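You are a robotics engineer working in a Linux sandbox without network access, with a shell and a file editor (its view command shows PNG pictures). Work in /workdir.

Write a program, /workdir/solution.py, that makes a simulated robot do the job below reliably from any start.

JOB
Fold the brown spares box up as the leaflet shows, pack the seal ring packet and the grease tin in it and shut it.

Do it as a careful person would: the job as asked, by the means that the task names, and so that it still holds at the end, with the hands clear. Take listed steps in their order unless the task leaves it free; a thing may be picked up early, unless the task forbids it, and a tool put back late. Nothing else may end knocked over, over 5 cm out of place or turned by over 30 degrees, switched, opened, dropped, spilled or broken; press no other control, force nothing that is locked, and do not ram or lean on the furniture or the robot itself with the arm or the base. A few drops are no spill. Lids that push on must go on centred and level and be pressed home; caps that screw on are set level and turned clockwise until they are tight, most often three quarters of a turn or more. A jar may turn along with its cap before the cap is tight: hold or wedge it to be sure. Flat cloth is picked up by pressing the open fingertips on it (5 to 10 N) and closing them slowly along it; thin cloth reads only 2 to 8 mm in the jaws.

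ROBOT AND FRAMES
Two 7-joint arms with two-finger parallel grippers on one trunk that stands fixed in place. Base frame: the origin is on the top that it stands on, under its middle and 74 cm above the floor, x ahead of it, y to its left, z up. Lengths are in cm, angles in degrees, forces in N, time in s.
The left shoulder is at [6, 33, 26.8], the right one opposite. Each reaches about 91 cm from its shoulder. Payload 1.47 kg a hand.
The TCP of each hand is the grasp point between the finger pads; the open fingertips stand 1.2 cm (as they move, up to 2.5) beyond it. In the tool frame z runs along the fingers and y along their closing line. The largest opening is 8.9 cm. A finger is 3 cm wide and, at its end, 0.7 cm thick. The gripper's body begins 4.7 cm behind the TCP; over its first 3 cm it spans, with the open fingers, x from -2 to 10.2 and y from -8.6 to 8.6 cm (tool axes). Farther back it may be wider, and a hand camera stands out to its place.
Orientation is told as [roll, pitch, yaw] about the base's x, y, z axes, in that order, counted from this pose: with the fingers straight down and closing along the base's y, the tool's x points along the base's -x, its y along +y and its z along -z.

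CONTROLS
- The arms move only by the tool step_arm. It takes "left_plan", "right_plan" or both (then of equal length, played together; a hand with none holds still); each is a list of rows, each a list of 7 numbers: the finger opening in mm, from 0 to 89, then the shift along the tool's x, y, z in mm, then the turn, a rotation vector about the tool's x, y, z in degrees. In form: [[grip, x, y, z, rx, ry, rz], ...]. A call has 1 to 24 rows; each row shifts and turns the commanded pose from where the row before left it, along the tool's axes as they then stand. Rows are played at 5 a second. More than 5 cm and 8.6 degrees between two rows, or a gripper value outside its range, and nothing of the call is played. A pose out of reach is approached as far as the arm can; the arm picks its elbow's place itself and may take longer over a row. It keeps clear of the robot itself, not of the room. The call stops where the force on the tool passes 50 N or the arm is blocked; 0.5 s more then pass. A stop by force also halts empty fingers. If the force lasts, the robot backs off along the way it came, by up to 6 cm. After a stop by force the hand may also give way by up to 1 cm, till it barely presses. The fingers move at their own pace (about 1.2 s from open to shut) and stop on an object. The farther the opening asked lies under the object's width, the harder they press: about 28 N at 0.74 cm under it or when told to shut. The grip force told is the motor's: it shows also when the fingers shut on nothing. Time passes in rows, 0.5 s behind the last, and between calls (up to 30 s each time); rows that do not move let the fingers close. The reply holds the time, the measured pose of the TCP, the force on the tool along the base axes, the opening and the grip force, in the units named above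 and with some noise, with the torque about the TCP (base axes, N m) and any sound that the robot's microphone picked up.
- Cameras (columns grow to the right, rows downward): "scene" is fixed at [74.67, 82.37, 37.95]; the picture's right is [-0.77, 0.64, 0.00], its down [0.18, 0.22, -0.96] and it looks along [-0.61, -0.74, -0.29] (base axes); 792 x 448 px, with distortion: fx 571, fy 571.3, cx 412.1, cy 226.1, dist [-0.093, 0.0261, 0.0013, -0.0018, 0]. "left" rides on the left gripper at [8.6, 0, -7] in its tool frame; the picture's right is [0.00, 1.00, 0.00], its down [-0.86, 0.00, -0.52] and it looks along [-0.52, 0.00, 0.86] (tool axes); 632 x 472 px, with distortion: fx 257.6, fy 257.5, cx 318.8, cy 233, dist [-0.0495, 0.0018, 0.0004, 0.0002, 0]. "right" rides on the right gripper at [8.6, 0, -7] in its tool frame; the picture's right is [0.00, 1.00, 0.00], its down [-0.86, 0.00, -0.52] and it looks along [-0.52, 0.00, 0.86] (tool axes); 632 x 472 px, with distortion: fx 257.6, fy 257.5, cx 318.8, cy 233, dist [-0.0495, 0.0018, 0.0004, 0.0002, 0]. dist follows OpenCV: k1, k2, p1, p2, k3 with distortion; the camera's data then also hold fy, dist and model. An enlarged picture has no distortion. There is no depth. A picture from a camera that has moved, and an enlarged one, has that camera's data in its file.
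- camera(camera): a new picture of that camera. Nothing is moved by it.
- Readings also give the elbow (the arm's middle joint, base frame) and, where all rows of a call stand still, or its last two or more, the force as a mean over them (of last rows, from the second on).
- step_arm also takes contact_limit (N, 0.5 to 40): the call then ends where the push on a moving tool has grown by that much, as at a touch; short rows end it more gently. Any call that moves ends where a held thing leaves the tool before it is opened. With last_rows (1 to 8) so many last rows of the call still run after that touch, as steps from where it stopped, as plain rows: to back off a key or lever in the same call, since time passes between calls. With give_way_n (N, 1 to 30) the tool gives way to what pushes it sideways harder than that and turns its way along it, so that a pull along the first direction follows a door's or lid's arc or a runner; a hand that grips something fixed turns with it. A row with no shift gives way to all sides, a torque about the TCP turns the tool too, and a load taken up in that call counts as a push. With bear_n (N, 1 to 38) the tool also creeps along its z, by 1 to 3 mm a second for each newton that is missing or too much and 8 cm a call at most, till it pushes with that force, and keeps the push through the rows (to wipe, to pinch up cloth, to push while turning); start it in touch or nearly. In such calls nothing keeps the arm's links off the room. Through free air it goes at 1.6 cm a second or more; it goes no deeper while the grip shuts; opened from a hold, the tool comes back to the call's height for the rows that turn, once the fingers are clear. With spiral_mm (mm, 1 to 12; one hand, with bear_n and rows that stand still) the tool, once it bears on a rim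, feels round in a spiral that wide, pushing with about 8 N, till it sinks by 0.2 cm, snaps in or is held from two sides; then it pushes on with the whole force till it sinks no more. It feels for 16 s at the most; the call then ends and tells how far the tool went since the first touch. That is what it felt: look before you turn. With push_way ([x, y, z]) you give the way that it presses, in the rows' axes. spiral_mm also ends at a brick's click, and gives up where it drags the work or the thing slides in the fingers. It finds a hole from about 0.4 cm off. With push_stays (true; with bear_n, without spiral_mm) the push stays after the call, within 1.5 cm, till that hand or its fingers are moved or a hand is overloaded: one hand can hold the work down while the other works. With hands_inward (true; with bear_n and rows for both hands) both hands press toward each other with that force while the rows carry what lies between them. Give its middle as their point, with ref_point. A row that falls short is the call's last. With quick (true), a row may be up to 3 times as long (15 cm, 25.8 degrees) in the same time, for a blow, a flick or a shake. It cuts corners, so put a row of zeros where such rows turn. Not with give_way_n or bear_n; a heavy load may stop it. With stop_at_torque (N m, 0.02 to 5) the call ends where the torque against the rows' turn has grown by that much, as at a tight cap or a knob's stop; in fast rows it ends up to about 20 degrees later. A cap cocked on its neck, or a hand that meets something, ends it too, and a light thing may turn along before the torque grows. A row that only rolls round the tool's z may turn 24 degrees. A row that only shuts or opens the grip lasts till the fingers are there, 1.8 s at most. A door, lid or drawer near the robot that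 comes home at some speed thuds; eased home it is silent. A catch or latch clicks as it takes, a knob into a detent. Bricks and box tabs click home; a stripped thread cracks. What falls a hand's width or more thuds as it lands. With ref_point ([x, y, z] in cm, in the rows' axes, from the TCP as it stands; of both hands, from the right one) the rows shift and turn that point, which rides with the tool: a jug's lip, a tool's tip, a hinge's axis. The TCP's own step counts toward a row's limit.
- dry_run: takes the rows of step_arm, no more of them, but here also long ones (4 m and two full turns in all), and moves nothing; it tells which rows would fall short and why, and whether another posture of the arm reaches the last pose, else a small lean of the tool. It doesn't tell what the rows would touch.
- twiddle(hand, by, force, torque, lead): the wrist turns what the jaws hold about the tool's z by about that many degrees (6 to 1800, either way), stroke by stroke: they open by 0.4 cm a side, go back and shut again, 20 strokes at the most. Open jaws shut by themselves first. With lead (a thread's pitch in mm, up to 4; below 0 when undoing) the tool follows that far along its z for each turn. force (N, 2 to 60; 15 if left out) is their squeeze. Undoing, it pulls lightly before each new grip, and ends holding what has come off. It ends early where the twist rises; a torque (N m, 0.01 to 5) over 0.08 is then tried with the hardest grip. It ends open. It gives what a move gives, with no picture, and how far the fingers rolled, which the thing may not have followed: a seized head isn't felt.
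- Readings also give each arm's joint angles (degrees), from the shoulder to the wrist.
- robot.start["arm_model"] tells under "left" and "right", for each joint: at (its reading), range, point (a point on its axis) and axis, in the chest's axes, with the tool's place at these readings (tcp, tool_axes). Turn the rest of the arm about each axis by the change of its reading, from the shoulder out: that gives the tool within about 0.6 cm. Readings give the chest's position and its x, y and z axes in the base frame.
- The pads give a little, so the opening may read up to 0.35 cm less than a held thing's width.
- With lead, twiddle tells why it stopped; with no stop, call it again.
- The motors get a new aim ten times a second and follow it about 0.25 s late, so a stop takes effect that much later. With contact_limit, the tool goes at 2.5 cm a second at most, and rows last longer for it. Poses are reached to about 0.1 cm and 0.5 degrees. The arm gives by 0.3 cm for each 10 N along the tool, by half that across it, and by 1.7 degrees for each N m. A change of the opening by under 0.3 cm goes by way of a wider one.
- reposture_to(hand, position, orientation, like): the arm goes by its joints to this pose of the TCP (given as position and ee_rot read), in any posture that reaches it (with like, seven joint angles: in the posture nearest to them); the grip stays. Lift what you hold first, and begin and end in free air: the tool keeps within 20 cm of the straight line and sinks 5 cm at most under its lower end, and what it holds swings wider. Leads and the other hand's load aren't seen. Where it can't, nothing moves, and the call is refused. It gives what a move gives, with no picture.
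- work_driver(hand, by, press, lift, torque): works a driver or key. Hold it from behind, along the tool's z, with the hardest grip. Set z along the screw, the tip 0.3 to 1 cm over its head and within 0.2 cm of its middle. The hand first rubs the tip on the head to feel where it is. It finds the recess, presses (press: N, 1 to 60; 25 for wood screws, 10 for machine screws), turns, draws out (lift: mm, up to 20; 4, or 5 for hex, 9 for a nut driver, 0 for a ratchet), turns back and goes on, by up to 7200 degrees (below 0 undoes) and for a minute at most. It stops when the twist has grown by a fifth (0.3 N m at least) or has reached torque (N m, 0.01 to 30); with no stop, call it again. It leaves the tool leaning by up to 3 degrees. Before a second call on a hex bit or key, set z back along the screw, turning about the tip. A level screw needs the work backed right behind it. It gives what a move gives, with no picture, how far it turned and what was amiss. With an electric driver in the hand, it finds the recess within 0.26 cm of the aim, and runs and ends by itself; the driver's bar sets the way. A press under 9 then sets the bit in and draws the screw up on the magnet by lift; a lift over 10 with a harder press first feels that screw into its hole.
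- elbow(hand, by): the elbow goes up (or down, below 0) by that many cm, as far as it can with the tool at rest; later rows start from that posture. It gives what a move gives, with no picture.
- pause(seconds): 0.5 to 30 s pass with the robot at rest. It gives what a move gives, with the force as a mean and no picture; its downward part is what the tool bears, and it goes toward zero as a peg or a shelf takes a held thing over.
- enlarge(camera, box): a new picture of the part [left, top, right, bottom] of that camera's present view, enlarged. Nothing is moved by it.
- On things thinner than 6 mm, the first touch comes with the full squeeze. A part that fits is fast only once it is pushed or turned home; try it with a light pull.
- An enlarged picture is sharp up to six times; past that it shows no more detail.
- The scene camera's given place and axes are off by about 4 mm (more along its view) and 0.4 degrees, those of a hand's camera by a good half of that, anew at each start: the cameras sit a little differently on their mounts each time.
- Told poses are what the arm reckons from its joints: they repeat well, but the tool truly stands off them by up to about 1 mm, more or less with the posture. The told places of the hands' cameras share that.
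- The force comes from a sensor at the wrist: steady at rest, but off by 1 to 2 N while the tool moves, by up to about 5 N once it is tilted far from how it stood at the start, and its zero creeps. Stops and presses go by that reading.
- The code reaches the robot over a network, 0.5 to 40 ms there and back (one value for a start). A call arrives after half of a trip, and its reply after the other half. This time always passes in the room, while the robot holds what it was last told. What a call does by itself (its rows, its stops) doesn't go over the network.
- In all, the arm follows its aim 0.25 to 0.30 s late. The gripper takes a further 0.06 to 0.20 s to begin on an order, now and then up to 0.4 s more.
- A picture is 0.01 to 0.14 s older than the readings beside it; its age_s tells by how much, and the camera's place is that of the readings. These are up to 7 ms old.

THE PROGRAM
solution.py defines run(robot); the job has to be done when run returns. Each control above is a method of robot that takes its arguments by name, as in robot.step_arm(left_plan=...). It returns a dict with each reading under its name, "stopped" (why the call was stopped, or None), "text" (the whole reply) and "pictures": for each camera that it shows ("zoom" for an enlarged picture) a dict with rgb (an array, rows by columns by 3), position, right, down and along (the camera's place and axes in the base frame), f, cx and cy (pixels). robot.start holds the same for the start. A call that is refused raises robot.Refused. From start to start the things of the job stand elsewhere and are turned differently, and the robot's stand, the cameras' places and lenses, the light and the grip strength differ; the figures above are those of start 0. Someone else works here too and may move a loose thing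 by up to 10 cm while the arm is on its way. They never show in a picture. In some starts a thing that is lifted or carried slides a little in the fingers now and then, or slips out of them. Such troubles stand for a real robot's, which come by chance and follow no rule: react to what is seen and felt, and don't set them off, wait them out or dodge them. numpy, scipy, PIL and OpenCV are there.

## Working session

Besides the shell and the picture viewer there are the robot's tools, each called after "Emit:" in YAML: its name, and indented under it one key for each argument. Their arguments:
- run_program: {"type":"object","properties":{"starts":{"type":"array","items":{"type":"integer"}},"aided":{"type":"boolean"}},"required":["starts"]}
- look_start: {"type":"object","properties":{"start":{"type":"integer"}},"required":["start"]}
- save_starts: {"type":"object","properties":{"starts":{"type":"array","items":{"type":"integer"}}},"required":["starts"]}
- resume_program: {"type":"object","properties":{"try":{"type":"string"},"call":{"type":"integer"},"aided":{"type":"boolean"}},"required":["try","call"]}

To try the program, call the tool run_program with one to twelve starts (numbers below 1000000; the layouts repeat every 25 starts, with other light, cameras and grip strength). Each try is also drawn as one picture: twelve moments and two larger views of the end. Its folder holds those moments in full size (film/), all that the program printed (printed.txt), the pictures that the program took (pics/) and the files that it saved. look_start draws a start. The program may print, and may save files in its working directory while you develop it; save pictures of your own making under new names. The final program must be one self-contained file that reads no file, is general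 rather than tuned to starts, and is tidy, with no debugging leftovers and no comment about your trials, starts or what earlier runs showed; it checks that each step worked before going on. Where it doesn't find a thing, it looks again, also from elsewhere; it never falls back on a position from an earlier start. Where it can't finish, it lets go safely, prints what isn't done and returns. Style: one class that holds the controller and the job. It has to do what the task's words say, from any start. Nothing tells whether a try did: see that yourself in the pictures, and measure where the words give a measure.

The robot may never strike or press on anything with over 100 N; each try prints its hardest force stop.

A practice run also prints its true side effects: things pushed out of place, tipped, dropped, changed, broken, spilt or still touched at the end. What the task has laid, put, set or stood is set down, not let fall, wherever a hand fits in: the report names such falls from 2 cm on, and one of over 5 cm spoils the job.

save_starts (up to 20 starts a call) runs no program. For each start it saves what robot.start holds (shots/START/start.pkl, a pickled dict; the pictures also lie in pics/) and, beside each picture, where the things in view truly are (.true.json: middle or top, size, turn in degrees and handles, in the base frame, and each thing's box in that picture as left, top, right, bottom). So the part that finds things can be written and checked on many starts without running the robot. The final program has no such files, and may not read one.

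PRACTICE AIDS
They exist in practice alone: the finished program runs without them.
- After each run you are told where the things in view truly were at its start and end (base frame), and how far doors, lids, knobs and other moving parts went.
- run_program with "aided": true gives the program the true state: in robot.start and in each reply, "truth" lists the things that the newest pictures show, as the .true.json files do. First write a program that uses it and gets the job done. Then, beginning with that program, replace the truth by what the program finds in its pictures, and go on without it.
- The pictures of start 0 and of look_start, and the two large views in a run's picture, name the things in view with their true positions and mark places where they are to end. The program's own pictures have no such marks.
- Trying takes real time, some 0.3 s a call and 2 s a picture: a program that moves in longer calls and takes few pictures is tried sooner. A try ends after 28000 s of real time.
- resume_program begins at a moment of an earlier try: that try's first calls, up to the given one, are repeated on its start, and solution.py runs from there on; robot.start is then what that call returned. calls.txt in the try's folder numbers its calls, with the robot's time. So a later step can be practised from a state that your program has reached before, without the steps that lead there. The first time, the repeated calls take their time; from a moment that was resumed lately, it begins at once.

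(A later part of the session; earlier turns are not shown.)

```bash
cd /workdir; cat src/f_fold.py
```

```text
    # ---- Folding ----
    # Each action first yields the ways in which its two roles can be played. It is resumed with the parts chosen, once
    # the hands stand just above their first poses.

    def holders(self, middle):
        """The role of pressing the box down near a point of its middle line."""
        spots = ((0, 3, 0, 10), (0, 5, 0, 10), (0, 3, 15, 10), (2, 3, 25, 0), (0, 3, 0, 20), (1, 5, 20, 22),
                 (-2, 4, -10, 10))
        poses = [standing(tool(np.array([u, middle + e * v, CARD]), yaw, (lean_u, e * lean_v)))
                 for u, v, lean_u, lean_v in spots for e in (1, -1) for yaw in (e * 90, 0 if u >= 0 else 180)]
        return [Way(None, [pose]) for pose in poses if self.over_table(pose)]

    def over_table(self, pose):
        tips = self.world(shifted(pose, pose.R[:, 2] * tip_length(pose.g))).p
        return self.table[cells(tips[:2] + ring(2, 4))].all()

    def pinch(self, part):
        self.move({part.hand: part.path[:1]})
        if not 1.2 < self.grip(part.hand, 0) < 8:
            raise RuntimeError('the fingers missed the card')

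    def raise_pair(self, names):
        """Squeezes two opposite edges till both creases give, then pushes each panel upright against the other hand."""
        width, (R, t) = WIDTH[names[0]], panel_frames(self.angle)[PANELS[names[0]].parent]

        def way(name, style):
            spot = np.array([0, style[0], CARD / 2])
            rise, beside = R @ spot + t - spot, pusher(name, style, width + .8, 0, 6)
            return Way(style, [shifted(beside, rise * (1 - 1 / max(1, rise[2]))), beside, pusher(name, style, 0, 3)], style[0])

        def go(pairs, path, inward=0):
            self.move({part.hand: [pusher(name, part.style, r, z, inward) for r, z in path] for name, part in pairs}, .4)

        parts = yield [[way(name, style) for style in pusher_styles(name)] for name in names]
        pairs, aloft = list(zip(names, parts)), parts[0].path[0].p[2] > parts[0].path[1].p[2]
        together = {part.hand: -PANELS[name].out for name, part in pairs}
        self.move({part.hand: part.path[:1] for part in parts}, .3)
        radius = width + .8 - (self.nudge(together, 9, 15, 2) if aloft else 0)
        go(pairs, [(radius, -.1 * (not aloft))], 6)
        if flat := [pair for pair in pairs if self.angle[pair[0]] < 15]:
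            radius -= self.nudge(together, 28 if len(flat) == 2 else 36, 19, 7.8 - 2.2 * len(flat))
            go(flat, [(radius, 1.7 - aloft), (radius - .4, width * .62 - aloft)], 6)
        go(pairs, [(width - .4, 0)])
        for name, part in sorted(pairs, key=lambda pair: -self.angle[pair[0]]):
            arc = [(width * cos(a) - np.interp(a, (20, 50, 90), (1.2, .8, -.1)), max(0, width * sin(a) - 1.2))
                   for a in np.linspace(np.clip(self.angle[name], 14, 60), 90, 14)]
            go([(name, part)], arc + [(.15, .1)])
        go(pairs, [(width + 1, .3)])
        self.angle.update(dict.fromkeys(names, 48))

    def overfold(self, name, angle):
        """Bends a raised panel well past upright, so that it springs back to about upright."""
        radius = WIDTH[name] * .755

        def path(style):
            approach = [pusher(name, style, r, z) for r, z in ((5.5, 1.5), (3, 2), (1.2, radius - .6))]
            return approach + bending(name, style, radius, angle)

        part, holder = yield [[Way(style, path(style)[::3]) for style in pusher_styles(name)],
                              self.holders(24.5 * (name in WINGS))]
        self.press(holder.hand, holder.path[0], 17)
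        self.crease(name, angle, part.hand, path(part.style), 6)

    def crease(self, name, angle, hand, path, seconds):
        """Bends a panel along a path to an angle, holds it so that the crease sets, and eases off again."""
        self.move({hand: path}, 1)
        self.wait(seconds)
        self.move({hand: path[:-9:-1]})
        self.angle[name] = SET_SHARE * angle
        self.creased.add(name)

    def fold_ear(self, name, angle):
        """Sweeps an ear round its upright crease into the box."""
        (s, e), wall = np.sign(PANELS[name].outline[0]), self.angle[PANELS[name].parent]
        up, out = np.array([(s * cos(wall), 0, sin(wall)), (s * sin(wall), 0, -cos(wall))])

        def pose(style, a):
            lean, follow, yaw = style
            along, behind = e * cos(a) * Y - sin(a) * out, e * sin(a) * Y + cos(a) * out
            on_ear = tool((s * 9.15, e * 9.3, .15) + 3.2 * up + 4.3 * along, yaw + follow * s * e * a, lean)
            return shifted(on_ear, 1.9 * on_ear.R[:, 2] + behind * (abs(behind @ on_ear.R) @ (1.5, .9, 1.9)))

        sweep = np.linspace(max(0, self.angle[name] - 25) - 22, angle, 13)
        styles = product(((0, 0), (16, 0), (12, 14), (12, -14)), (0, .5), range(0, 360, 45))
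        part, holder = yield [[Way(style, [pose(style, a) for a in sweep[::3]]) for style in styles], self.holders(0)]
        self.press(holder.hand, holder.path[0], 13)
        self.crease(name, angle, part.hand, [pose(part.style, a) for a in sweep], 3)

    def raise_end(self, name, width, part, holder):
        """Turns up an end of the blank: one hand lifts the box a little, and lowers it as the other pushes on the edge."""
        self.pinch(holder)
        grasp = self.here(holder.hand)
        self.move({holder.hand: [shifted(grasp, 2 * Z)], part.hand: part.path[:1]}, 1)
        self.move({part.hand: [pusher(name, part.style[0], width, .15)]}, .4)
        if self.nudge({part.hand: -PANELS[name].out}, 5.5, 9, 1.6) > 1.5:
            raise RuntimeError('the edge of the card was not felt')
        arc = [pusher(name, part.style[0], width * cos(a) - np.interp(a, (30, 90), (.6, 0)),
                      width * sin(a) + np.interp(a, (0, 25), (.2, -1.4))) for a in range(5, 91, 5)]
        self.move({part.hand: arc, holder.hand: [shifted(grasp, z * Z) for z in np.linspace(1.6, 0, 5)]})

    def roll_front(self):
        """Raises the front wall, rolls it over the ears and pinches the inner wall down against it."""
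        def over(style):
            return [pusher('front wall', (np.interp(a, (90, 180), (style[0], 0)), *style[1:]), 4.3 * cos(a),
                           RIM + 4.3 * sin(a)) for a in range(100, 181, 10)]

        def astride(yaw, lean, inside, opening, z):
            return standing(tool(np.array([0, inside - 9.8 - opening / 20, z]), yaw, (lean, 0), opening))

        ways = []
        for lean, along, yaw, spun in product((0, 15), (5, -5), (0, 180), (0, 180)):
            style, jaws = (along, yaw, lean), partial(astride, spun, lean)
            path = [pusher('front wall', style, 12.2, .15), *over(style)[-2:], jaws(4, 0, 5.6), jaws(4, 60, 5.6), jaws(.5, 0, .7)]
            ways.append(Way((style, jaws), path, np.sign(along)))
        grasps = [Way(None, [grasp, grasp, shifted(grasp, (3, 8, 10))], np.sign(grasp.p[0]))
                  for grasp in pinches(9.5, (4, 6, 2), (0, 15))]
        part, holder = yield [ways, grasps]
        hand, (style, jaws) = part.hand, part.style
        self.raise_end('front wall', 11.2, part, holder)
        self.angle.update(dict.fromkeys(FRONT, 45))
        self.move({hand: over(style)})
        self.grip(holder.hand, 30)
        self.move({holder.hand: [shifted(holder.path[0], 6 * Z), holder.path[-1]]})
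        self.move({hand: [jaws(4, opening, 5.6) for opening in range(0, 61, 6)]})
        self.clicks = 0
        for stage in (3.8, 55, 4.2), (3.4, 39, 3.2), (3.4, 35, 2), (3, 35, .7), (2, 20, .7), (.5, 0, .7):
            self.move({hand: [jaws(*stage)]}, .4)
        if not 5 < self.grip(hand, 0) < 13:
            raise RuntimeError('the front wall is not doubled up')
        self.wait(2)
        self.angle.update(dict.fromkeys(SIDES + FRONT + FRONT_EARS, 90))

    def lock_front(self):
        """Presses on the rolled wall till both its tabs have clicked into the base."""
        ways = [Way(yaw, [tool(np.array([u, -9.2, 5.9]), yaw) for u in (0, -4, 4)]) for yaw in (0, 180, 90, -90)]
        part, _ = yield [ways, self.idle()]
        for pose in filter(self.over_table, part.path):
            self.move({part.hand: [shifted(pose, Z * .6), pose]}, .5)
            self.nudge({part.hand: -Z}, 15, 30, 1.2)
            self.move({part.hand: [shifted(pose, Z * .6)]}, .5)
            if self.clicks >= 2:
                break
        self.locked = self.clicks > 0

    def swing(self, hand, poses, newtons):
        """Swings the tray or the lid round the back crease, by friction: the fingers keep pushing toward the crease."""
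        depth, path = 0, []
        for pose in poses:
            inward = (BACK_CREASE - pose.p) * (0, 1, 1)
            inward /= length(inward)
            self.move({hand: [shifted(pose, inward * depth)]}, 1)
            depth += self.nudge({hand: inward}, newtons, 30, .6 if path else 2)
            path.append(self.here(hand))
            if depth > 2.8:
                raise RuntimeError('the card does not follow')
        return path

    def raise_back(self):
        """Folds the back wall up square to the base, by holding it down and tipping the tray up against it."""
        def pose(style, a, depth=0):
            corner = BACK_CREASE + turn(X, -a) @ (0, depth - 19.45, 3.2)
            return tool(corner + Z * max(0, 3 * sin(a - 75)), style[1], (style[0], -15), leading=Y)

        first = self.angle['base'] + self.angle['back wall']
        ways = [Way(style, [pose(style, first, -1.2), pose(style, 45), pose(style, 90), pose(style, 30, -3)])
                for style in product((0, 12, 25), (-90, 90))]
        holders = [Way(None, [standing(tool(np.array([0, 12.4, CARD]), yaw, (lean, 26)))])
                   for lean in (0, 10) for yaw in (90, 45, 135, 0)]
        part, holder = yield [ways, holders]
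        self.press(holder.hand, holder.path[0], 16)
        self.creased -= set(BACK_EARS)  # if they stand in the way, they are folded again
        path = self.swing(part.hand, [pose(part.style, a) for a in np.linspace(first, 90, 13)], 5)
        self.creased |= {'back wall', *BACK_EARS}
        self.wait(6)
        self.move({part.hand: path[:3:-1] + part.path[-1:]}, 1)
        self.angle.update({'base': 24, 'back wall': 6})

    def set_down(self):
        """Tips the box back onto its base, as a hand comes down into the tray."""
        yield [self.holders(0), self.idle()]
        self.wait(2)
        self.angle.update({'base': 0, 'back wall': 25})

    def fold_flap(self, name, angle):
        """Folds the flap to a little short of square: it then bears on the front wall and keeps the lid shut."""
        width = WIDTH[name]
        ways = [Way([style], [pusher(name, style, width + 1, .15), bending(name, style, 3.3, angle)[-1]],
                    np.sign(style[0])) for lean in (0, 15, -15) for style in product((5, -5, 3, -3), (0, 180), [lean])]
        part, holder = yield [ways, [Way(None, [grasp], np.sign(grasp.p[0]))
                                     for grasp in pinches(8.65, (24, 22, 20.5), (0, -15))]]
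        if self.angle[name] < 25:
            self.raise_end(name, width, part, holder)
        else:
            self.pinch(holder)
        approach = pusher(name, part.style[0], 2, 2)
        self.crease(name, angle, part.hand, [approach] + bending(name, part.style[0], 3.3, angle), 4)

    def shut(self):
        """Swings the lid over while the other hand backs the box, then guides the flap in behind the front wall."""
        def ridge(style, a):
            return pusher('back wall', style, 23.8 * cos(a) + .15, max(0, 23.8 * sin(a) - 2.8))

        def lid(style, a, r):
            return pusher('back wall', style, .15 * sin(a) - r * cos(a), RIM + r * sin(a) + .15 * cos(a))

        def guide(style, v, z):
            return pusher('front wall', style, -9.65 - v, z, inward=-20)

        first = np.clip(self.angle['back wall'] + self.angle['lid'] * .77 - 3, 6, 90)
        styles = [(along, yaw, lean) for lean in (0, 15, 28) for along in (0, 3) for yaw in (0, 180)]
        ways = [Way(style, [shifted(ridge(style, first), Y * 2.5), ridge(style, 90), lid(style, 50, 15.5), lid(style, 8, 6),
                            lid(style, 0, 15)]) for style in styles[::2]]
        guides = [Way(style, [guide(style, v, z) for v, z in ((-11, 4.3), (-9.9, 4.3), (-9.9, 4.3), (-8, 6.9), (-19, 9))])
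                  for style in styles]
        part, backer = yield [ways, guides]
        style = part.style
        self.move({backer.hand: backer.path[:2], part.hand: part.path[:1]})
        self.swing(part.hand, [ridge(style, a) for a in np.arange(first, 32, 5)], 7)
        up = [ridge(style, a) for a in np.linspace(max(first, 40), 90, 7)]
        over = [lid(style, a, np.interp(a, (22, 50), (6, 15.5))) for a in np.linspace(85, 22, 16)]
        if self.move({part.hand: up + over}, contact_limit=15):
            self.creased -= set(WINGS)
            raise RuntimeError('a wing does not go in')
        self.angle.update({'back wall': 55, 'lid': 35})
        self.move({backer.hand: [guide(backer.style, v, z) for v, z in ((-12, 4.3), (-12, 6.9), (-8, 6.9))]}, .6)
        self.move({part.hand: [lid(style, 8, 6)]}, .15)
        self.move({backer.hand: [guide(backer.style, -10, 7), backer.path[-1]]}, 1)
        self.move({part.hand: [lid(style, 1, 6)]}, .15)
        if self.force(part.hand)[2] > 12:
            raise RuntimeError('the lid does not go down')
        self.move({part.hand: part.path[-1:]}, .8)
        self.nudge({part.hand: -Z}, 3.5, 12, .6)
        self.wait(6)
        self.angle.update({'back wall': 89, 'lid': 91, 'flap': 89})
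```

```bash
cd /workdir; cat src/a_geo.py src/b_arm.py
```

```text
"""Folds the spares box from its flat blank, packs the packet and the tin in it and shuts it.

Lengths are in cm, angles in degrees, forces in N and finger openings in mm. All handwork is written in the box frame:
its origin is the middle of the box's base, u runs across it away from the robot and v toward the lid.
"""
import re
from collections import Counter, namedtuple
from contextlib import suppress
from functools import partial
from itertools import chain, product
from types import SimpleNamespace

import cv2
import numpy as np
from scipy import ndimage
from scipy.spatial.transform import Rotation

Pose = namedtuple('Pose', 'p R g')                          # TCP, tool axes, finger opening
Panel = namedtuple('Panel', 'parent out hinge outline')     # the crease lies `hinge` from the origin along `out`
Way = namedtuple('Way', 'style path key', defaults=[None])  # one way to play a role; only equal keys go together
Part = namedtuple('Part', 'hand style path key posture room cost balls')  # a way as one arm would go it
Step = namedtuple('Step', 'label done action creases item', defaults=[(), None])

HANDS = ('left', 'right')
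OTHER = {'left': 'right', 'right': 'left'}
X, Y, Z = np.eye(3)
DOWN = np.diag([-1., 1., -1.])

# Balls that cover the right arm at zero readings, from its foot: (link, x, y, z, radius). The left is its mirror image.
LINK_BALLS = np.array([
    (0, 0, 0, 5, 5), (0, 0, 0, 10, 4.8), (0, 0, 0, 15, 4.8), (0, 0, 0, 21, 4.8), (0, 0, 0, 26.8, 6.8), (0, 0, 5, 26.8, 5),
    (1, 0, 10.5, 26.8, 5.3), (1, 0, 10.5, 33, 4.8), (1, 0, 10, 39, 5), (1, 0, 5, 39, 4.5), (1, 0, 0, 39.5, 5),
    (1, 0, 0, 46, 4.5), (2, 0, 0, 51, 6.5), (2, 5.25, 0, 56, 7), (2, 5.25, -4.5, 56, 6.6), (3, 5.25, -9, 56, 7),
    (3, 1.5, -9, 60.5, 6.6), (3, -2.5, -8.5, 65, 6.8), (3, -2.5, -4, 65, 6.3), (3, -2.5, 0, 66, 6.6),
    (3, -2.5, 0, 72, 6.2), (4, -2.5, -1, 77, 4), (4, -2.5, -6, 83, 3.3), (4, -2.5, -6, 90.4, 4),
    (5, -2.5, 2, 90.4, 4.5), (5, -6, 3, 90.4, 4.2), (5, -10.1, 0, 89, 4.8), (5, -10.1, 0, 95, 4.3),
    (5, -10.1, 0, 100, 4.3)])
# Balls that cover a hand, in its tool frame: (x, y, z, radius, share of the opening that adds to y).
HAND_BALLS = np.array([
    (0, 2.2, -10, 3.6, 0), (0, -2.2, -10, 3.6, 0), (-3.8, 0, -10, 2.8, 0), (9.2, 0, -8, 2.9, 0), (6.5, 0, -12, 2, 0),
    (0, 3.3, -5.5, 2, .4), (0, -3.3, -5.5, 2, -.4), (0, .3, -2, 1.5, .5), (0, -.3, -2, 1.5, -.5),
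    (0, 0, .3, 1.2, .5), (0, 0, .3, 1.2, -.5)])
LINKS, RADII = LINK_BALLS[:, 0].astype(int), np.r_[LINK_BALLS[:, 4], HAND_BALLS[:, 3]]
BERTHS = RADII + np.pad((3.6, 3.3, 3, 2.2), (0, len(RADII) - 4))  # the arms give their columns a wide berth
COLUMN, MOVING, UPPER_ARM, WRIST, HAND = slice(5), slice(5, None), slice(12), slice(22, 29), slice(29, None)
# The pole between the arms: (x, y, z, radius).
POLE_BALLS = np.array([(0, 0, 2, 4.9), (5.3, 0, 10, 3), (1.5, 0, 9, 3.5), (-3, 0, 10, 3), (-7, 0, 10, 3.5)]
                      + [(.2 - .268 * z, 0, 11.4 + z, 2.4) for z in range(3, 75, 3)])
FLANGE, ROOM_BEHIND, ELBOW_RESERVE = 6.3, 27, np.array([0, 0, 0, 8, 0, 0, 0])
AMPLE, ENOUGH = 3., 1.  # room around the arms

# Maps of the table: cell size, the place of the first cell, and the place of every cell.
CELL, CORNER = .5, np.array([-40., -80.])
GRID = CORNER + CELL * np.stack(np.mgrid[:220, :320], -1)
LEVELS = np.arange(48, dtype='f')


def band(v0, v1, half0, half1):
    return np.array([(-half0, v0), (half0, v0), (half1, v1), (-half1, v1)], float)


def ring(radius, count):
    angles = np.linspace(0, 2 * np.pi, count, endpoint=False)
    return radius * np.c_[np.cos(angles), np.sin(angles)]


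def blank_panels():
    """The panels of the flat blank, each after its parent. The base and the back wall seesaw on the table."""
    ear = np.array([(9.43, 9.3), (14.2, 9.3), (14.2, 13.35), (13.2, 15.3), (9.43, 15.3)])
    wall = np.array([(9.15, -9.4), (14.36, -9.4), (14.36, 9.4), (9.15, 9.4)])
    wing = np.array([(8.65, 15.65), (10.65, 16.5), (11.85, 18), (13.1, 20.9), (13.1, 30.8), (8.65, 32.55)])
    panels = {'base': Panel(None, -Y, -9.65, band(-9.65, 9.65, 9.15, 9.15)),
              'front wall': Panel('base', -Y, 9.65, band(-9.65, -14.95, 9.28, 9.28)),
              'wall top': Panel('front wall', -Y, 14.95, band(-14.95, -15.65, 9.28, 8.85)),
              'inner wall': Panel('wall top', -Y, 15.65, band(-15.65, -20.8, 8.85, 8.53)),
              'back wall': Panel(None, Y, 9.65, band(9.65, 15, 9.1, 9.1)),
              'lid': Panel('back wall', Y, 15, band(15, 33.3, 8.68, 8.68)),
              'flap': Panel('lid', Y, 33.3, band(33.3, 37.7, 8.1, 6.95))}
    for side, s in (('far', 1), ('near', -1)):
        panels[f'{side} side'] = Panel('base', s * X, 9.15, wall * (s, 1))
        panels[f'{side} front ear'] = Panel(f'{side} side', -Y, 9.3, ear * (s, -1))
        panels[f'{side} back ear'] = Panel(f'{side} side', Y, 9.3, ear * (s, 1))
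        panels[f'{side} wing'] = Panel('lid', s * X, 8.65, wing * (s, 1))
    return panels


def points_on(outline):
    """The corners of an outline and points 1 cm apart within it."""
    low, high = outline.min(0), outline.max(0)
    inner = [p for p in product(*map(np.arange, low + .1, high)) if cv2.pointPolygonTest(outline.astype('f'), p, 0) > 0]
    return np.r_[outline, inner]


PANELS = blank_panels()
WIDTH = {name: (panel.outline @ panel.out[:2]).max() - panel.hinge for name, panel in PANELS.items()}
SAMPLES = {name: points_on(panel.outline) for name, panel in PANELS.items()}
SIDES, WINGS = ('far side', 'near side'), ('far wing', 'near wing')
FRONT_EARS, BACK_EARS = ('near front ear', 'far front ear'), ('far back ear', 'near back ear')
FRONT, SEESAW = ('front wall', 'wall top', 'inner wall'), ('base', 'back wall')
BACK_CREASE = np.array([0, 9.65, .15])
CARD, RIM = .3, 5.5
SET_SHARE = .58  # of a bend, this much stays when the card springs back
ITEMS = {'seal ring packet': band(-2.6, 2.6, 4.25, 4.25), 'grease tin': ring(2.55, 16)}
ITEM_HEIGHT, ITEM_WIDTH = 1.8, 51
LEAFLET, LEAFLET_SLOPE = band(0, 20, 21, 21), 1.33


def cos(degrees):
    return np.cos(np.radians(degrees))


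def sin(degrees):
    return np.sin(np.radians(degrees))


def heading(vector):
    return np.degrees(np.arctan2(vector[1], vector[0]))


def length(vectors):
    return np.linalg.norm(vectors, axis=-1)


def turn(axis, degrees):
    return cv2.Rodrigues(np.radians(degrees) * np.asarray(axis, float))[0]


def at_height(points, z):
    return np.concatenate([points, np.broadcast_to(z, points.shape[:-1])[..., None]], -1)


def slab(outline, height):
    return np.r_[at_height(outline, 0), at_height(outline, height)]


def placed(points, place):
    """Plane points as they lie at a place (x, y, turn), or at each of many places."""
    x, y, angle = np.asarray(place, float).T[..., None]
    u, v = points.T[:2]
    return np.stack([x + u * cos(angle) - v * sin(angle), y + u * sin(angle) + v * cos(angle)], -1)


def panel_frames(angles):
    """For each panel, the turn and shift from the flat blank to the folded box."""
    frames = {None: (np.eye(3), np.zeros(3))}
    for name, panel in PANELS.items():
        (R, t), crease = frames[panel.parent], panel.out * panel.hinge + Z * CARD / 2
        fold = turn((panel.out[1], -panel.out[0], 0), angles[name])
        frames[name] = R @ fold, t + R @ (crease - fold @ crease)
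    return frames


def tip_length(opening):
    """How far the fingertips stand beyond the TCP."""
    return np.sqrt(30.25 - (opening / 20 - .8935) ** 2) - 3.004


def tool(tips, yaw, lean=(0, 0), opening=0, leading=0 * X):
    """The pose with the fingertips at `tips`, the camera toward `yaw` and the wrist leaning toward +u and +v.

    With `leading`, `tips` is the narrow side of the fingertips that faces that way, not their middle."""
    R = turn((-lean[1], lean[0], 0), 1) @ turn(Z, yaw + 180) @ DOWN
    return Pose(tips - R @ (1.5 * np.sign(R[:, 0] @ leading), 0, tip_length(opening)), R, opening)


def standing(pose):
    """The pose raised so that the lowest corner of the fingertips is where their middle was."""
    return shifted(pose, Z * (1.5 * abs(pose.R[2, 0]) + .65 * abs(pose.R[2, 1])))


def shifted(pose, by):
    return pose._replace(p=pose.p + by)


def pusher(name, style, r, z, inward=0):
    """Shut fingers whose narrow side faces a panel's crease from `r` outside it; style: (place along it, yaw, lean)."""
    (along, yaw, lean), out = style, PANELS[name].out
    across = abs(np.cross(out, Z))
    tips = out * (PANELS[name].hinge + r) + across * along + Z * z
    return tool(tips, heading(out) + yaw, across * lean - out * inward, leading=-out)


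def pusher_styles(name):
    places = (26, 28.5, 23.5) if name in WINGS else (0, 4, -4, 7.5, -7.5)
    return [(along, yaw, lean) for lean in (0, 15, -15) for along in places for yaw in (0, 180)]


def bending(name, style, radius, angle):
    """The poses in which a corner of the fingertips bends an upright panel on to `angle`."""
    return [pusher(name, style, radius * cos(a) - .15 * sin(a), radius * sin(a) + .15) for a in np.linspace(90, angle, 7)]


def pinches(u, places, leans):
    """Poses with the open fingers astride the far or the near one of two upright panels."""
    return [tool(np.array([s * u, v, 1.3]), yaw, (0, lean), 30)
            for s in (1, -1) for lean in leans for v in places for yaw in (90, -90)]


def between(a, b, count):
    twist = Rotation.from_matrix(a.R.T @ b.R).as_rotvec(degrees=True)
    return [Pose(a.p + (b.p - a.p) * k, a.R @ turn(twist, k), b.g) for k in np.arange(1, count + 1) / count]


def rows_needed(a, b, shift, degrees):
    angle = np.degrees(np.arccos(np.clip(((a.R * b.R).sum() - 1) / 2, -1, 1)))
    return int(np.ceil(max(1, length(b.p - a.p) / shift, angle / degrees)))


def hand_balls(opening):
    return HAND_BALLS[:, :3] + np.multiply.outer(opening, HAND_BALLS[:, 4] / 10)[..., None] * Y


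def gap(a, radii_a, b, radii_b):
    """The least distance between two sets of balls."""
    square = (a * a).sum(-1)[..., :, None] + (b * b).sum(-1)[..., None, :] - 2 * a @ np.swapaxes(b, -1, -2)
    return (np.sqrt(np.maximum(square, 0)) - radii_a[:, None] - radii_b).min((-1, -2))


def cells(points):
    index = np.clip(np.round((points[..., :2] - CORNER) / CELL).astype(int), 0, np.array(GRID.shape[:2]) - 1)
    return index[..., 0], index[..., 1]


def drawn(shape, outlines):
    """A mask of the convex hulls of outlines, which are given as (column, row)."""
    mask = np.zeros(shape, np.uint8)
    for outline in outlines:
        cv2.fillConvexPoly(mask, cv2.convexHull(np.round(outline * 16).astype(np.int32, order='C')), 1, shift=4)
    return mask


def covered(outlines):
    """The map cells under outlines."""
    return drawn(GRID.shape[:2], [((outline[:, :2] - CORNER) / CELL)[:, ::-1] for outline in outlines]) > 0


def distance_to(occupied):
    return ndimage.distance_transform_edt(~occupied) * CELL


def white_of(log):
    """A hand camera's colour cast, from its gripper's white body and the blue table, in a picture's logarithm."""
    white = np.median(log[-6:, 250:380], axis=(0, 1))
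    red, green, blue = cv2.split(log - white)
    table = (red - blue)[(abs(red - blue + .35) < .18) & (green > -1.2)]
    return white + (X - Z) * (.35 * (np.median(table) + .33) if table.size > .05 * red.size else 0)


def project(view, points):
    local = (points - view.position) @ view.axes.T - view.mount
    return local[..., :2] / np.maximum(local[..., 2:], 1) * view.focus + view.centre


def silhouette(view, solids):
    return drawn(view.seen.shape, [project(view, solid) for solid in solids])


def from_above(views, kind, z):
    """A map of where `kind` is (above 0) and is not (below 0) seen at the height z."""
    maps = [cv2.remap(view.evidence[kind], project(view, at_height(GRID, z)).astype('f'), None, cv2.INTER_LINEAR)
            for view in views]
    return np.clip(sum(maps), -1, 1)


def support(views, kind, solids):
    """How many more pixels speak for than against `kind` being where the solids are."""
    masks = [silhouette(view, solids) for view in views]
    return sum(cv2.mean(view.evidence[kind], mask)[0] * cv2.countNonZero(mask) for view, mask in zip(views, masks))


def best_match(evidence, outlines, surround, turns):
    """The share of agreeing cells, and the place, where a map best shows the outlines with nothing in their surround."""
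    half, best = int(length(np.concatenate(outlines + surround)).max() / CELL) + 1, (-1, None)
    for angle in turns:
        inner, outer = (drawn((2 * half + 1,) * 2, [placed(o, (0, 0, angle))[:, ::-1] / CELL + half for o in shapes])
                        for shapes in (outlines, outlines + surround))
        score = cv2.filter2D(evidence.astype('f'), -1, (2. * inner - outer) / outer.sum(), borderType=cv2.BORDER_CONSTANT)
        if score.max() > best[0]:
            best = score.max(), np.r_[GRID.reshape(-1, 2)[score.argmax()], angle]
    return best


def climb(score, values, steps, halvings):
    """Raises score(values) by ever smaller steps along one value at a time."""
    best = score(values)
    for scale in .5 ** np.arange(halvings + 1):
        before = None
        while before != best:
            before = best
            for step, sign in product(np.diag(steps), (scale, -scale)):
                while (tried := score(values + step * sign)) > best:
                    best, values = tried, values + step * sign
    return values



def distance_field(height):
    """For each level and map cell, the distance to what stands on a map of heights."""
    flat = np.array([cv2.distanceTransform((height <= z).astype('u1'), cv2.DIST_L2, 0) for z in LEVELS])
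    flat = np.minimum(flat * CELL, 99) ** 2
    return np.sqrt([(flat[:k + 1] + LEVELS[k::-1, None, None] ** 2).min(0) for k in range(len(LEVELS))])


def free_around(field, points):
    return field[(np.clip(np.round(points[..., 2]).astype(int), 0, len(LEVELS) - 1), *cells(points))]


def arm_model(start, hand):
    """An arm's joints in the base frame, and its balls as they lie at the model's readings."""
    model = {key: np.array(value) for key, value in start['arm_model'][hand].items()}
    chest, axes = np.array(start['chest position']), np.array(start['chest axes'])
    arm = SimpleNamespace(at=model['at'], limits=model['range'].T, point=model['point'] @ axes + chest,
                          axis=model['axis'] @ axes / length(model['axis'])[:, None],
                          tcp=model['tcp'] @ axes + chest, R=(model['tool_axes'] @ axes).T)
    arm.foot = arm.point[0, :2]
    R, t = link_frames(arm, np.zeros((1, 7)))
    centres = LINK_BALLS[:, 1:4] * (1, -np.sign(arm.foot[1]), 1) + np.r_[arm.foot, 0]
    arm.balls = np.einsum('bji,bj->bi', R[0, LINKS], centres - t[0, LINKS])
    return arm


def link_frames(arm, postures):
    """For each posture and link, its turn and shift from the model's readings."""
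    angles, skew = (postures - arm.at)[..., None, None], np.cross(np.eye(3), arm.axis[:, None])
    R = np.eye(3) + sin(angles) * skew + (1 - cos(angles)) * (skew @ skew)
    t = arm.point - np.einsum('njab,jb->nja', R, arm.point)
    for j in range(1, 7):
        t[:, j] = t[:, j - 1] + np.einsum('nab,nb->na', R[:, j - 1], t[:, j])
        R[:, j] = R[:, j - 1] @ R[:, j]
    return R, t


def tool_of(arm, frames):
    R, t = frames
    return R[:, 6] @ arm.tcp + t[:, 6], R[:, 6] @ arm.R


def solve(arm, p, R, postures, rounds):
    """The postures nearest to the given ones that bring the tool to p and R, and by how much they miss."""
    for left in range(rounds, -1, -1):
        frames = link_frames(arm, postures)
        tcp, axes = tool_of(arm, frames)
        twist = np.cross(axes, R, axis=-2).sum(-1) / 2
        angle = np.arctan2(length(twist), ((axes * R).sum((1, 2)) - 1) / 2)
        error = np.c_[(p - tcp) / 30, twist * (angle / (length(twist) + 1e-9))[:, None]]
        if not left:
            return postures, length(error)
        points, pivots = (np.einsum('njab,jb->nja', frames[0], vectors) for vectors in (arm.point, arm.axis))
        rates = np.concatenate([np.cross(pivots, tcp[:, None] - points - frames[1]) / 30, pivots], 2)
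        step = rates @ np.linalg.solve(rates.transpose(0, 2, 1) @ rates + 1e-4 * np.eye(6), error[..., None])
        step = np.degrees(step[..., 0])
        postures = np.clip(postures + step / np.maximum(1, abs(step).max(1, keepdims=True) / 25), *arm.limits)


def arm_balls(arm, postures, opening):
    R, t = link_frames(arm, postures)
    tcp, axes = tool_of(arm, (R, t))
    return np.concatenate([np.einsum('nkab,kb->nka', R[:, LINKS], arm.balls) + t[:, LINKS],
                           hand_balls(opening) @ axes.transpose(0, 2, 1) + tcp[:, None]], 1)


def clearance(arm, postures, opening, field, others):
    """Each posture's room: to other balls, to itself (twice), in a field, over the table, behind, to the joints' ends."""
    balls = arm_balls(arm, postures, opening)
    moving, radii, upper = balls[:, MOVING], RADII[MOVING], (balls[:, UPPER_ARM], BERTHS[UPPER_ARM])
    slack = np.minimum(postures - arm.limits[0], arm.limits[1] - ELBOW_RESERVE - postures)
    return np.c_[gap(moving, radii, others[:, :3], others[:, 3]),
                 gap(balls[:, WRIST], RADII[WRIST], *upper) - 2,
                 gap(balls[:, HAND], RADII[HAND], *upper),
                 (free_around(field, moving) - radii).min(1),
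                 (moving[..., 2] - radii)[:, :-4].min(1) + 1,
                 (moving[..., 0] - radii).min(1) + ROOM_BEHIND,
                 slack.min(1) / 4 - .5]


def distinct(groups, postures, merit, most):
    """The indices of the best few postures of each group that differ clearly from one another."""
    chosen = []
    for group in np.unique(groups):
        left = np.flatnonzero(groups == group)
        for _ in range(most):
            if len(left):
                chosen.append(left[merit[left].argmax()])
                left = left[abs(postures[left] - postures[chosen[-1]]).max(1) > 18]
    return np.array(chosen, int)
```

```bash
cd /workdir; cat src/c_mov.py src/d_plan.py
```

```text
class BoxPacker:
    """The controller and the job."""

    def __init__(self, robot):
        self.robot, self.reading = robot, robot.start
        self.random = np.random.default_rng(0)
        self.arm = {hand: arm_model(robot.start, hand) for hand in HANDS}
        self.aim = {hand: self.measured(hand) for hand in HANDS}
        self.zero = {hand: np.zeros(3) for hand in HANDS}   # the force read in free air
        self.mount = {hand: np.zeros(3) for hand in HANDS}  # how far a camera sits off its told place
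        self.white = {}                                     # each camera's colour cast
        self.place, self.mirror = np.zeros(3), 1            # of the box: x, y, turn; -1 if the lid lies to the right
        self.angle = dict.fromkeys(PANELS, 0.)
        self.creased = set()                                # the panels whose creases have been set
        self.locked = self.carrying = False
        self.clicks = 0
        self.items, self.packed = dict.fromkeys(ITEMS), set()
        self.leaflet = None
        self.table = np.ones(GRID.shape[:2], bool)
        self.unknown = self.table.copy()                    # where something tall may stand
        self.room = self.airspace = None
        self.tried = []                                     # where the hands have begun the present step so far

    # ---- Frames and readings ----

    def frame(self, place):
        return turn(Z, place[2]) * (self.mirror, 1, 1), np.r_[place[:2], 0]

    def world(self, pose):
        axes, origin = self.frame(self.place)
        return Pose(axes @ pose.p + origin, axes @ pose.R * (1, self.mirror, 1), pose.g)

    def local(self, pose):
        axes, origin = self.frame(self.place)
        return Pose((pose.p - origin) @ axes, axes.T @ pose.R * (1, self.mirror, 1), pose.g)

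    def measured(self, hand):
        R = Rotation.from_euler('xyz', self.reading[f'{hand}_ee_rot'], degrees=True).as_matrix() @ DOWN
        return Pose(np.array(self.reading[f'{hand}_position']), R, np.clip(10 * self.reading[f'{hand}_opening'], 0, 89))

    def here(self, hand):
        return self.local(self.aim[hand])

    def force(self, hand):
        return (self.reading[f'{hand}_contact_force'] - self.zero[hand]) @ self.frame(self.place)[0]

    def posture(self, hand):
        return np.array([self.reading[f'{hand}_joint angles']])

    def body(self, hand, posture=None, radii=BERTHS):
        """An arm's balls: (x, y, z, radius)."""
        posture = self.posture(hand) if posture is None else posture
        return np.c_[arm_balls(self.arm[hand], posture, self.aim[hand].g)[0], radii]

    def take_bearings(self):
        """Counts further moves from where the hands really are."""
        self.aim = {hand: self.measured(hand)._replace(g=self.aim[hand].g) for hand in HANDS}

    # ---- Moving ----

    def play(self, rows, **options):
        """Plays up to 24 rows of poses in the base frame. Returns why the call was stopped, or None."""
        plans = {f'{hand}_plan': [] for hand in rows[0]}
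        for row in rows:
            for hand, pose in row.items():
                before, self.aim[hand] = self.aim[hand], pose
                twist = Rotation.from_matrix(before.R.T @ pose.R).as_rotvec(degrees=True)
                plans[f'{hand}_plan'].append(np.r_[pose.g, 10 * (pose.p - before.p) @ before.R, twist].tolist())
        self.reading = self.robot.step_arm(**plans, **options)
        self.clicks += sum(line.count('click') for line in self.reading['text'].splitlines() if 'heard' in line)
        if self.reading['stopped']:
            self.take_bearings()
        return self.reading['stopped']

    def move(self, paths, pace=4.5, **options):
        """Moves the hands in step through their poses, `pace` cm a row. Returns whether a touch ended the move."""
        rows = [self.aim]
        for k in range(max(map(len, paths.values()))):
            legs = {hand: (rows[-1][hand], self.world(path[min(k, len(path) - 1)])) for hand, path in paths.items()}
            count = max(rows_needed(*leg, pace, 8) for leg in legs.values())
            rows += [dict(zip(legs, poses)) for poses in zip(*(between(*leg, count) for leg in legs.values()))]
        for first in range(1, len(rows), 24):
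            stop = self.play(rows[first:first + 24], **options)
            if stop and 'held thing' in stop and not self.carrying:
                rest = rows[min(first + int(re.search(r'\d+', stop)[0]), len(rows) - 1):]
                return self.move({hand: [self.local(row[hand]) for row in rest] for hand in paths}, pace, **options)
            if stop and 'contact_limit' in options and 'held thing' not in stop:
                return True
            if stop:
                raise RuntimeError(stop)
            if any(length(self.measured(hand).p - self.aim[hand].p) > 1 + length(self.force(hand)) / 10 for hand in paths):
                raise RuntimeError('an arm fell short')
        return False

    def grip(self, hand, opening):
        """Opens or shuts the fingers and returns the opening that they reach."""
        self.move({hand: [self.here(hand)._replace(g=opening)]})
        return self.measured(hand).g

    def wait(self, seconds):
        self.reading = self.robot.pause(seconds=seconds)

    def descend(self, parts):
        """Feels the way down to just above the first poses. Returns whether it was clear."""
        self.take_bearings()
        touched = self.move({part.hand: [shifted(part.path[0], Z * .6)] for part in parts}, contact_limit=6)
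        self.take_bearings()
        self.zero = {hand: np.array(self.reading[f'{hand}_contact_force']) for hand in HANDS}
        return not touched

    def nudge(self, ways, newtons, stiffness, most):
        """Steps hands along their ways till they push with this force, or have gone `most`. Returns how far they went."""
        went = 0
        for _ in range(6):
            missing = newtons + np.mean([self.force(hand) @ way for hand, way in ways.items()])
            if abs(missing) < 1 or went >= most:
                break
            step = min(missing / stiffness, most - went)
            self.move({hand: [shifted(self.here(hand), way * step)] for hand, way in ways.items()}, .3)
            went += step
        return went

    def press(self, hand, pose, newtons):
        """Sets the fingertips down at a pose and presses straight down there."""
        self.move({hand: [shifted(pose, Z * -.1)]}, .3)
        for _ in range(5):
            excess = self.force(hand) - Z * newtons
            if abs(excess).max() < 1.8:
                break
            if self.here(hand).p[2] < pose.p[2] - 1.2:
                raise RuntimeError('there is nothing firm under the fingers')
            self.move({hand: [shifted(self.here(hand), excess * (.02, .02, .025))]}, .3)

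    def retreat(self):
        """Lets go of what is pinched and lifts the hands into free air, as far as they will go."""
        self.carrying = False
        self.map_room()
        for _ in range(2):
            self.take_bearings()
            with suppress(RuntimeError, self.robot.Refused):
                for hand in HANDS:
                    if self.measured(hand).g > self.aim[hand].g + 1.5:
                        self.grip(hand, min(89, self.measured(hand).g + 22))
                tops = {hand: self.local(self.hover(self.aim[hand])) for hand in HANDS}
                if any(tops[hand].p[2] > self.aim[hand].p[2] + .5 for hand in HANDS):
                    self.move({hand: [tops[hand]] for hand in HANDS}, 2)
                return

    # ---- Planning ----

    def heights(self, without):
        """A map of the heights of all that stands on the table, but for the box and the named items."""
        feet = np.min([length(GRID - arm.foot) for arm in self.arm.values()], 0)
        items = {name: covered([placed(ITEMS[name], place)]) for name, place in self.items.items() if place is not None}
        doubtful = self.unknown & (feet > 20) & np.all([distance_to(item) > 9 for item in items.values()], 0)
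        height = np.maximum(34. * doubtful, 1.5 * (feet < FLANGE))
        for name in items.keys() - set(without):
            height[items[name]] = ITEM_HEIGHT + 1
        if self.leaflet is not None:
            board = covered([placed(LEAFLET, self.leaflet)])
            height[board] = .5 + LEAFLET_SLOPE * (GRID[board] - self.leaflet[:2]) @ turn(Z, self.leaflet[2])[:2, 1]
        return height

    def box_points(self):
        """Points all over the box as it is folded now."""
        frames = panel_frames(self.angle)
        return np.concatenate([at_height(SAMPLES[name], CARD) @ frames[name][0].T + frames[name][1] for name in PANELS])

    def map_room(self, without=()):
        """Maps what a working hand has to keep off (room) and what a travelling one has to (airspace)."""
        height, (axes, origin) = self.heights(without), self.frame(self.place)
        self.room = distance_field(height)
        box = self.box_points() @ axes.T + origin
        np.maximum.at(height, cells(box), box[:, 2] + 1)
        self.airspace = distance_field(np.maximum(height, RIM + 1))

    def hover(self, pose):
        """The lowest pose straight above the given one from which the hand is free to travel."""
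        balls = hand_balls(pose.g) @ pose.R.T + pose.p + LEVELS[:, None, None] * Z
        free = (free_around(self.airspace, balls) - RADII[HAND]).min(1) > 2.7
        return shifted(pose, Z * free.argmax())

    def candidates(self, hand, ways, seeds=36):
        """The best few postures in which an arm can follow each way, with their room and their balls on the way."""
        arm, fixed = self.arm[hand], np.r_[POLE_BALLS, self.body(OTHER[hand])[COLUMN]]
        paths = [[self.world(pose) for pose in way.path] for way in ways]
        stages = list(zip(*([self.hover(path[0]), *path, self.hover(path[-1])] for path in paths)))
        which = np.repeat(range(len(ways)), seeds)
        q = self.random.uniform(*arm.limits * .8, (len(which), 7))
        q[::seeds] = self.posture(hand)
        room, track = np.full(len(q), AMPLE), np.zeros((len(q), 0, 8))
        tries = [sum(rows_needed(path[0], pose, 1, 8) == 1 for who, pose in self.tried if who == hand) for path in paths]
        reluctance = .5 * (np.arange(len(ways)) / len(ways) + tries)
        for k, stage in enumerate(stages):
            legs = list(zip(stages[max(0, k - 1)], stage))
            count = max(rows_needed(*leg, 5, 20) for leg in legs)
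            for poses in zip(*(between(*leg, count) for leg in legs)):
                p, R, opening = (np.array(values)[which] for values in zip(*poses))
                before, (q, miss) = q, solve(arm, p, R, q, 3 if k else 22)
                room = np.min([room, clearance(arm, q, opening, self.room if k else self.airspace, fixed).min(1),
                               6 - 2000 * miss, 12 - abs(q - before).max(1) / 4 * bool(k)], 0)
            track = np.concatenate([track, np.c_[q, opening][:, None]], 1)
            cost = abs(track[:, 0, :7] - self.posture(hand)).sum(1) / 1000 + reluctance[which]
            keep = distinct(which, q, room - cost, 6 if k == len(stages) - 1 else 14)
            which, q, room, track, cost = (values[keep[room[keep] > -1]] for values in (which, q, room, track, cost))
        balls = np.stack([arm_balls(arm, stage[:, :7], stage[:, 7]) for stage in track.transpose(1, 0, 2)], 1)
        return [Part(hand, *ways[which[i]], track[i, :1, :7], room[i], cost[i], balls[i]) for i in range(len(q))]

    def plan(self, roles):
        """Shares out two roles among the hands. Returns the least room on the way and a part for each role."""
        pairs = [(a, b) for hand in HANDS if all(roles) for a, b in
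                 product(self.candidates(hand, roles[0]), self.candidates(OTHER[hand], roles[1]))
                 if a.key == b.key]
        best, result = -9, (-9, None)
        for a, b in sorted(pairs, key=lambda pair: sum(part.cost for part in pair) - min(part.room for part in pair)):
            if min(a.room, b.room) - a.cost - b.cost <= best:
                break
            stages = np.arange(max(len(a.balls), len(b.balls)) - 1)
            balls_a, balls_b = (part.balls[np.r_[np.minimum(stages, len(part.balls) - 2), -1]] for part in (a, b))
            room = min(a.room, b.room, gap(balls_a, RADII, balls_b, RADII).min() - .5)
            if room - a.cost - b.cost > best:
                best, result = room - a.cost - b.cost, (room, (a, b))
        return result

    def route(self, hand, start, goal, other, direct):
        """Postures that take an arm from start to goal by straight joint moves while the other one stands at `other`."""
        arm, others = self.arm[hand], np.r_[POLE_BALLS, self.body(OTHER[hand], other)]
        room = partial(clearance, arm, opening=self.aim[hand].g, field=self.airspace, others=others)
        need = np.minimum((6, 3, 3, 2, 2, 2, .5), room(np.r_[start, goal]).min(0) - .3)
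        shares = np.linspace(0, 1, 22)[:, None]

        def free(a, b):
            q = (a[:, None] * (1 - shares) + b[:, None] * shares).reshape(-1, 7)
            p = tool_of(arm, link_frames(arm, q))[0].reshape(-1, len(shares), 3)
            straight = length(p - p[:, :1] * (1 - shares) - p[:, -1:] * shares) < 17
            level = p[..., 2] > p[:, [0, -1], 2].min(1, keepdims=True) - 4
            return (straight & level & (room(q) > need).all(1).reshape(level.shape)).all(1)

        if room(goal).min() < -1:
            return None
        if direct and free(start, goal)[0]:
            return [(hand, goal)]
        for spread in 15, 25, 40, 60, 80:
            share = self.random.uniform(0, 1, (1500, 1))
            stops = start * (1 - share) + goal * share + self.random.normal(0, spread, (len(share), 7))
            p, R = tool_of(arm, link_frames(arm, stops))
            stops = stops[(abs(p - (30, 0, 35)) < (24, 52, 25)).all(1) & (R[:, 2, 2] < 0)]
            stops = stops[(room(stops) > need + 1).all(1)][:80]
            ways = sorted(product(stops[free(start, stops), None], stops[free(stops, goal), None]),
                          key=lambda way: np.sqrt(abs(np.diff([start, *way, goal], axis=0)).max(2)).sum())
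            for a, b in ways[:100]:
                if free(a, b)[0]:
                    return [(hand, a), (hand, b), (hand, goal)]
        return None

    def itinerary(self, goals, direct):
        """The joint moves that bring both arms to their goals, one after the other; one may first have to make way."""
        orders = goals, goals[::-1]
        aside = ([(part.hand, part.posture), *order] for order in orders for part in
                 sorted(self.candidates(order[1][0], self.idle()), key=lambda part: part.cost - part.room)[:2])
        for order in chain(orders, aside):
            now, moves = {hand: self.posture(hand) for hand in HANDS}, []
            for hand, goal in order:
                leg = self.route(hand, now[hand], goal, now[OTHER[hand]], direct)
                if leg is None:
                    break
                now[hand], moves = goal, moves + leg
            else:
                return moves
        return []

    def travel(self, parts, direct):
        """Brings the arms into the parts' postures. Returns whether they got there."""
        if any(abs(self.aim[part.hand].g - part.path[0].g) > 3 for part in parts):
            self.move({part.hand: [self.here(part.hand)._replace(g=part.path[0].g)] for part in parts})
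        for hand, posture in self.itinerary([(part.hand, part.posture) for part in parts], direct):
            if abs(self.posture(hand) - posture).max() > 1:
                (p,), (R,) = tool_of(self.arm[hand], link_frames(self.arm[hand], posture))
                orientation = Rotation.from_matrix(R @ DOWN).as_euler('xyz', degrees=True)
                with suppress(self.robot.Refused):
                    self.reading = self.robot.reposture_to(hand=hand, position=p.tolist(), like=posture[0].tolist(),
                                                           orientation=orientation.tolist())
                self.take_bearings()
            if abs(self.posture(hand) - posture).max() > 12:
                return False
        return all(abs(self.posture(part.hand) - part.posture).max() <= 12 for part in parts)

    def engage(self, roles, parts=None):
        """Brings both hands to hover over the beginnings of their roles, and returns their parts."""
        for attempt in range(6):
            if attempt or parts is None:
                parts = self.plan(roles)[1]
            self.tried += [(part.hand, self.world(part.path[0])) for part in parts or ()]
            if parts and self.travel(sorted(parts, key=lambda part: part.hand, reverse=attempt % 2), attempt < 2):
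                return parts
        raise RuntimeError('the arms find no way there')

    def idle(self):
        """The role of a hand that keeps out of the way."""
        return [Way(None, [self.local(tool(np.array([27, y, 32]), yaw, opening=89))])
                for yaw in (180, 0, 90, -90) for y in (32, -32)]
```

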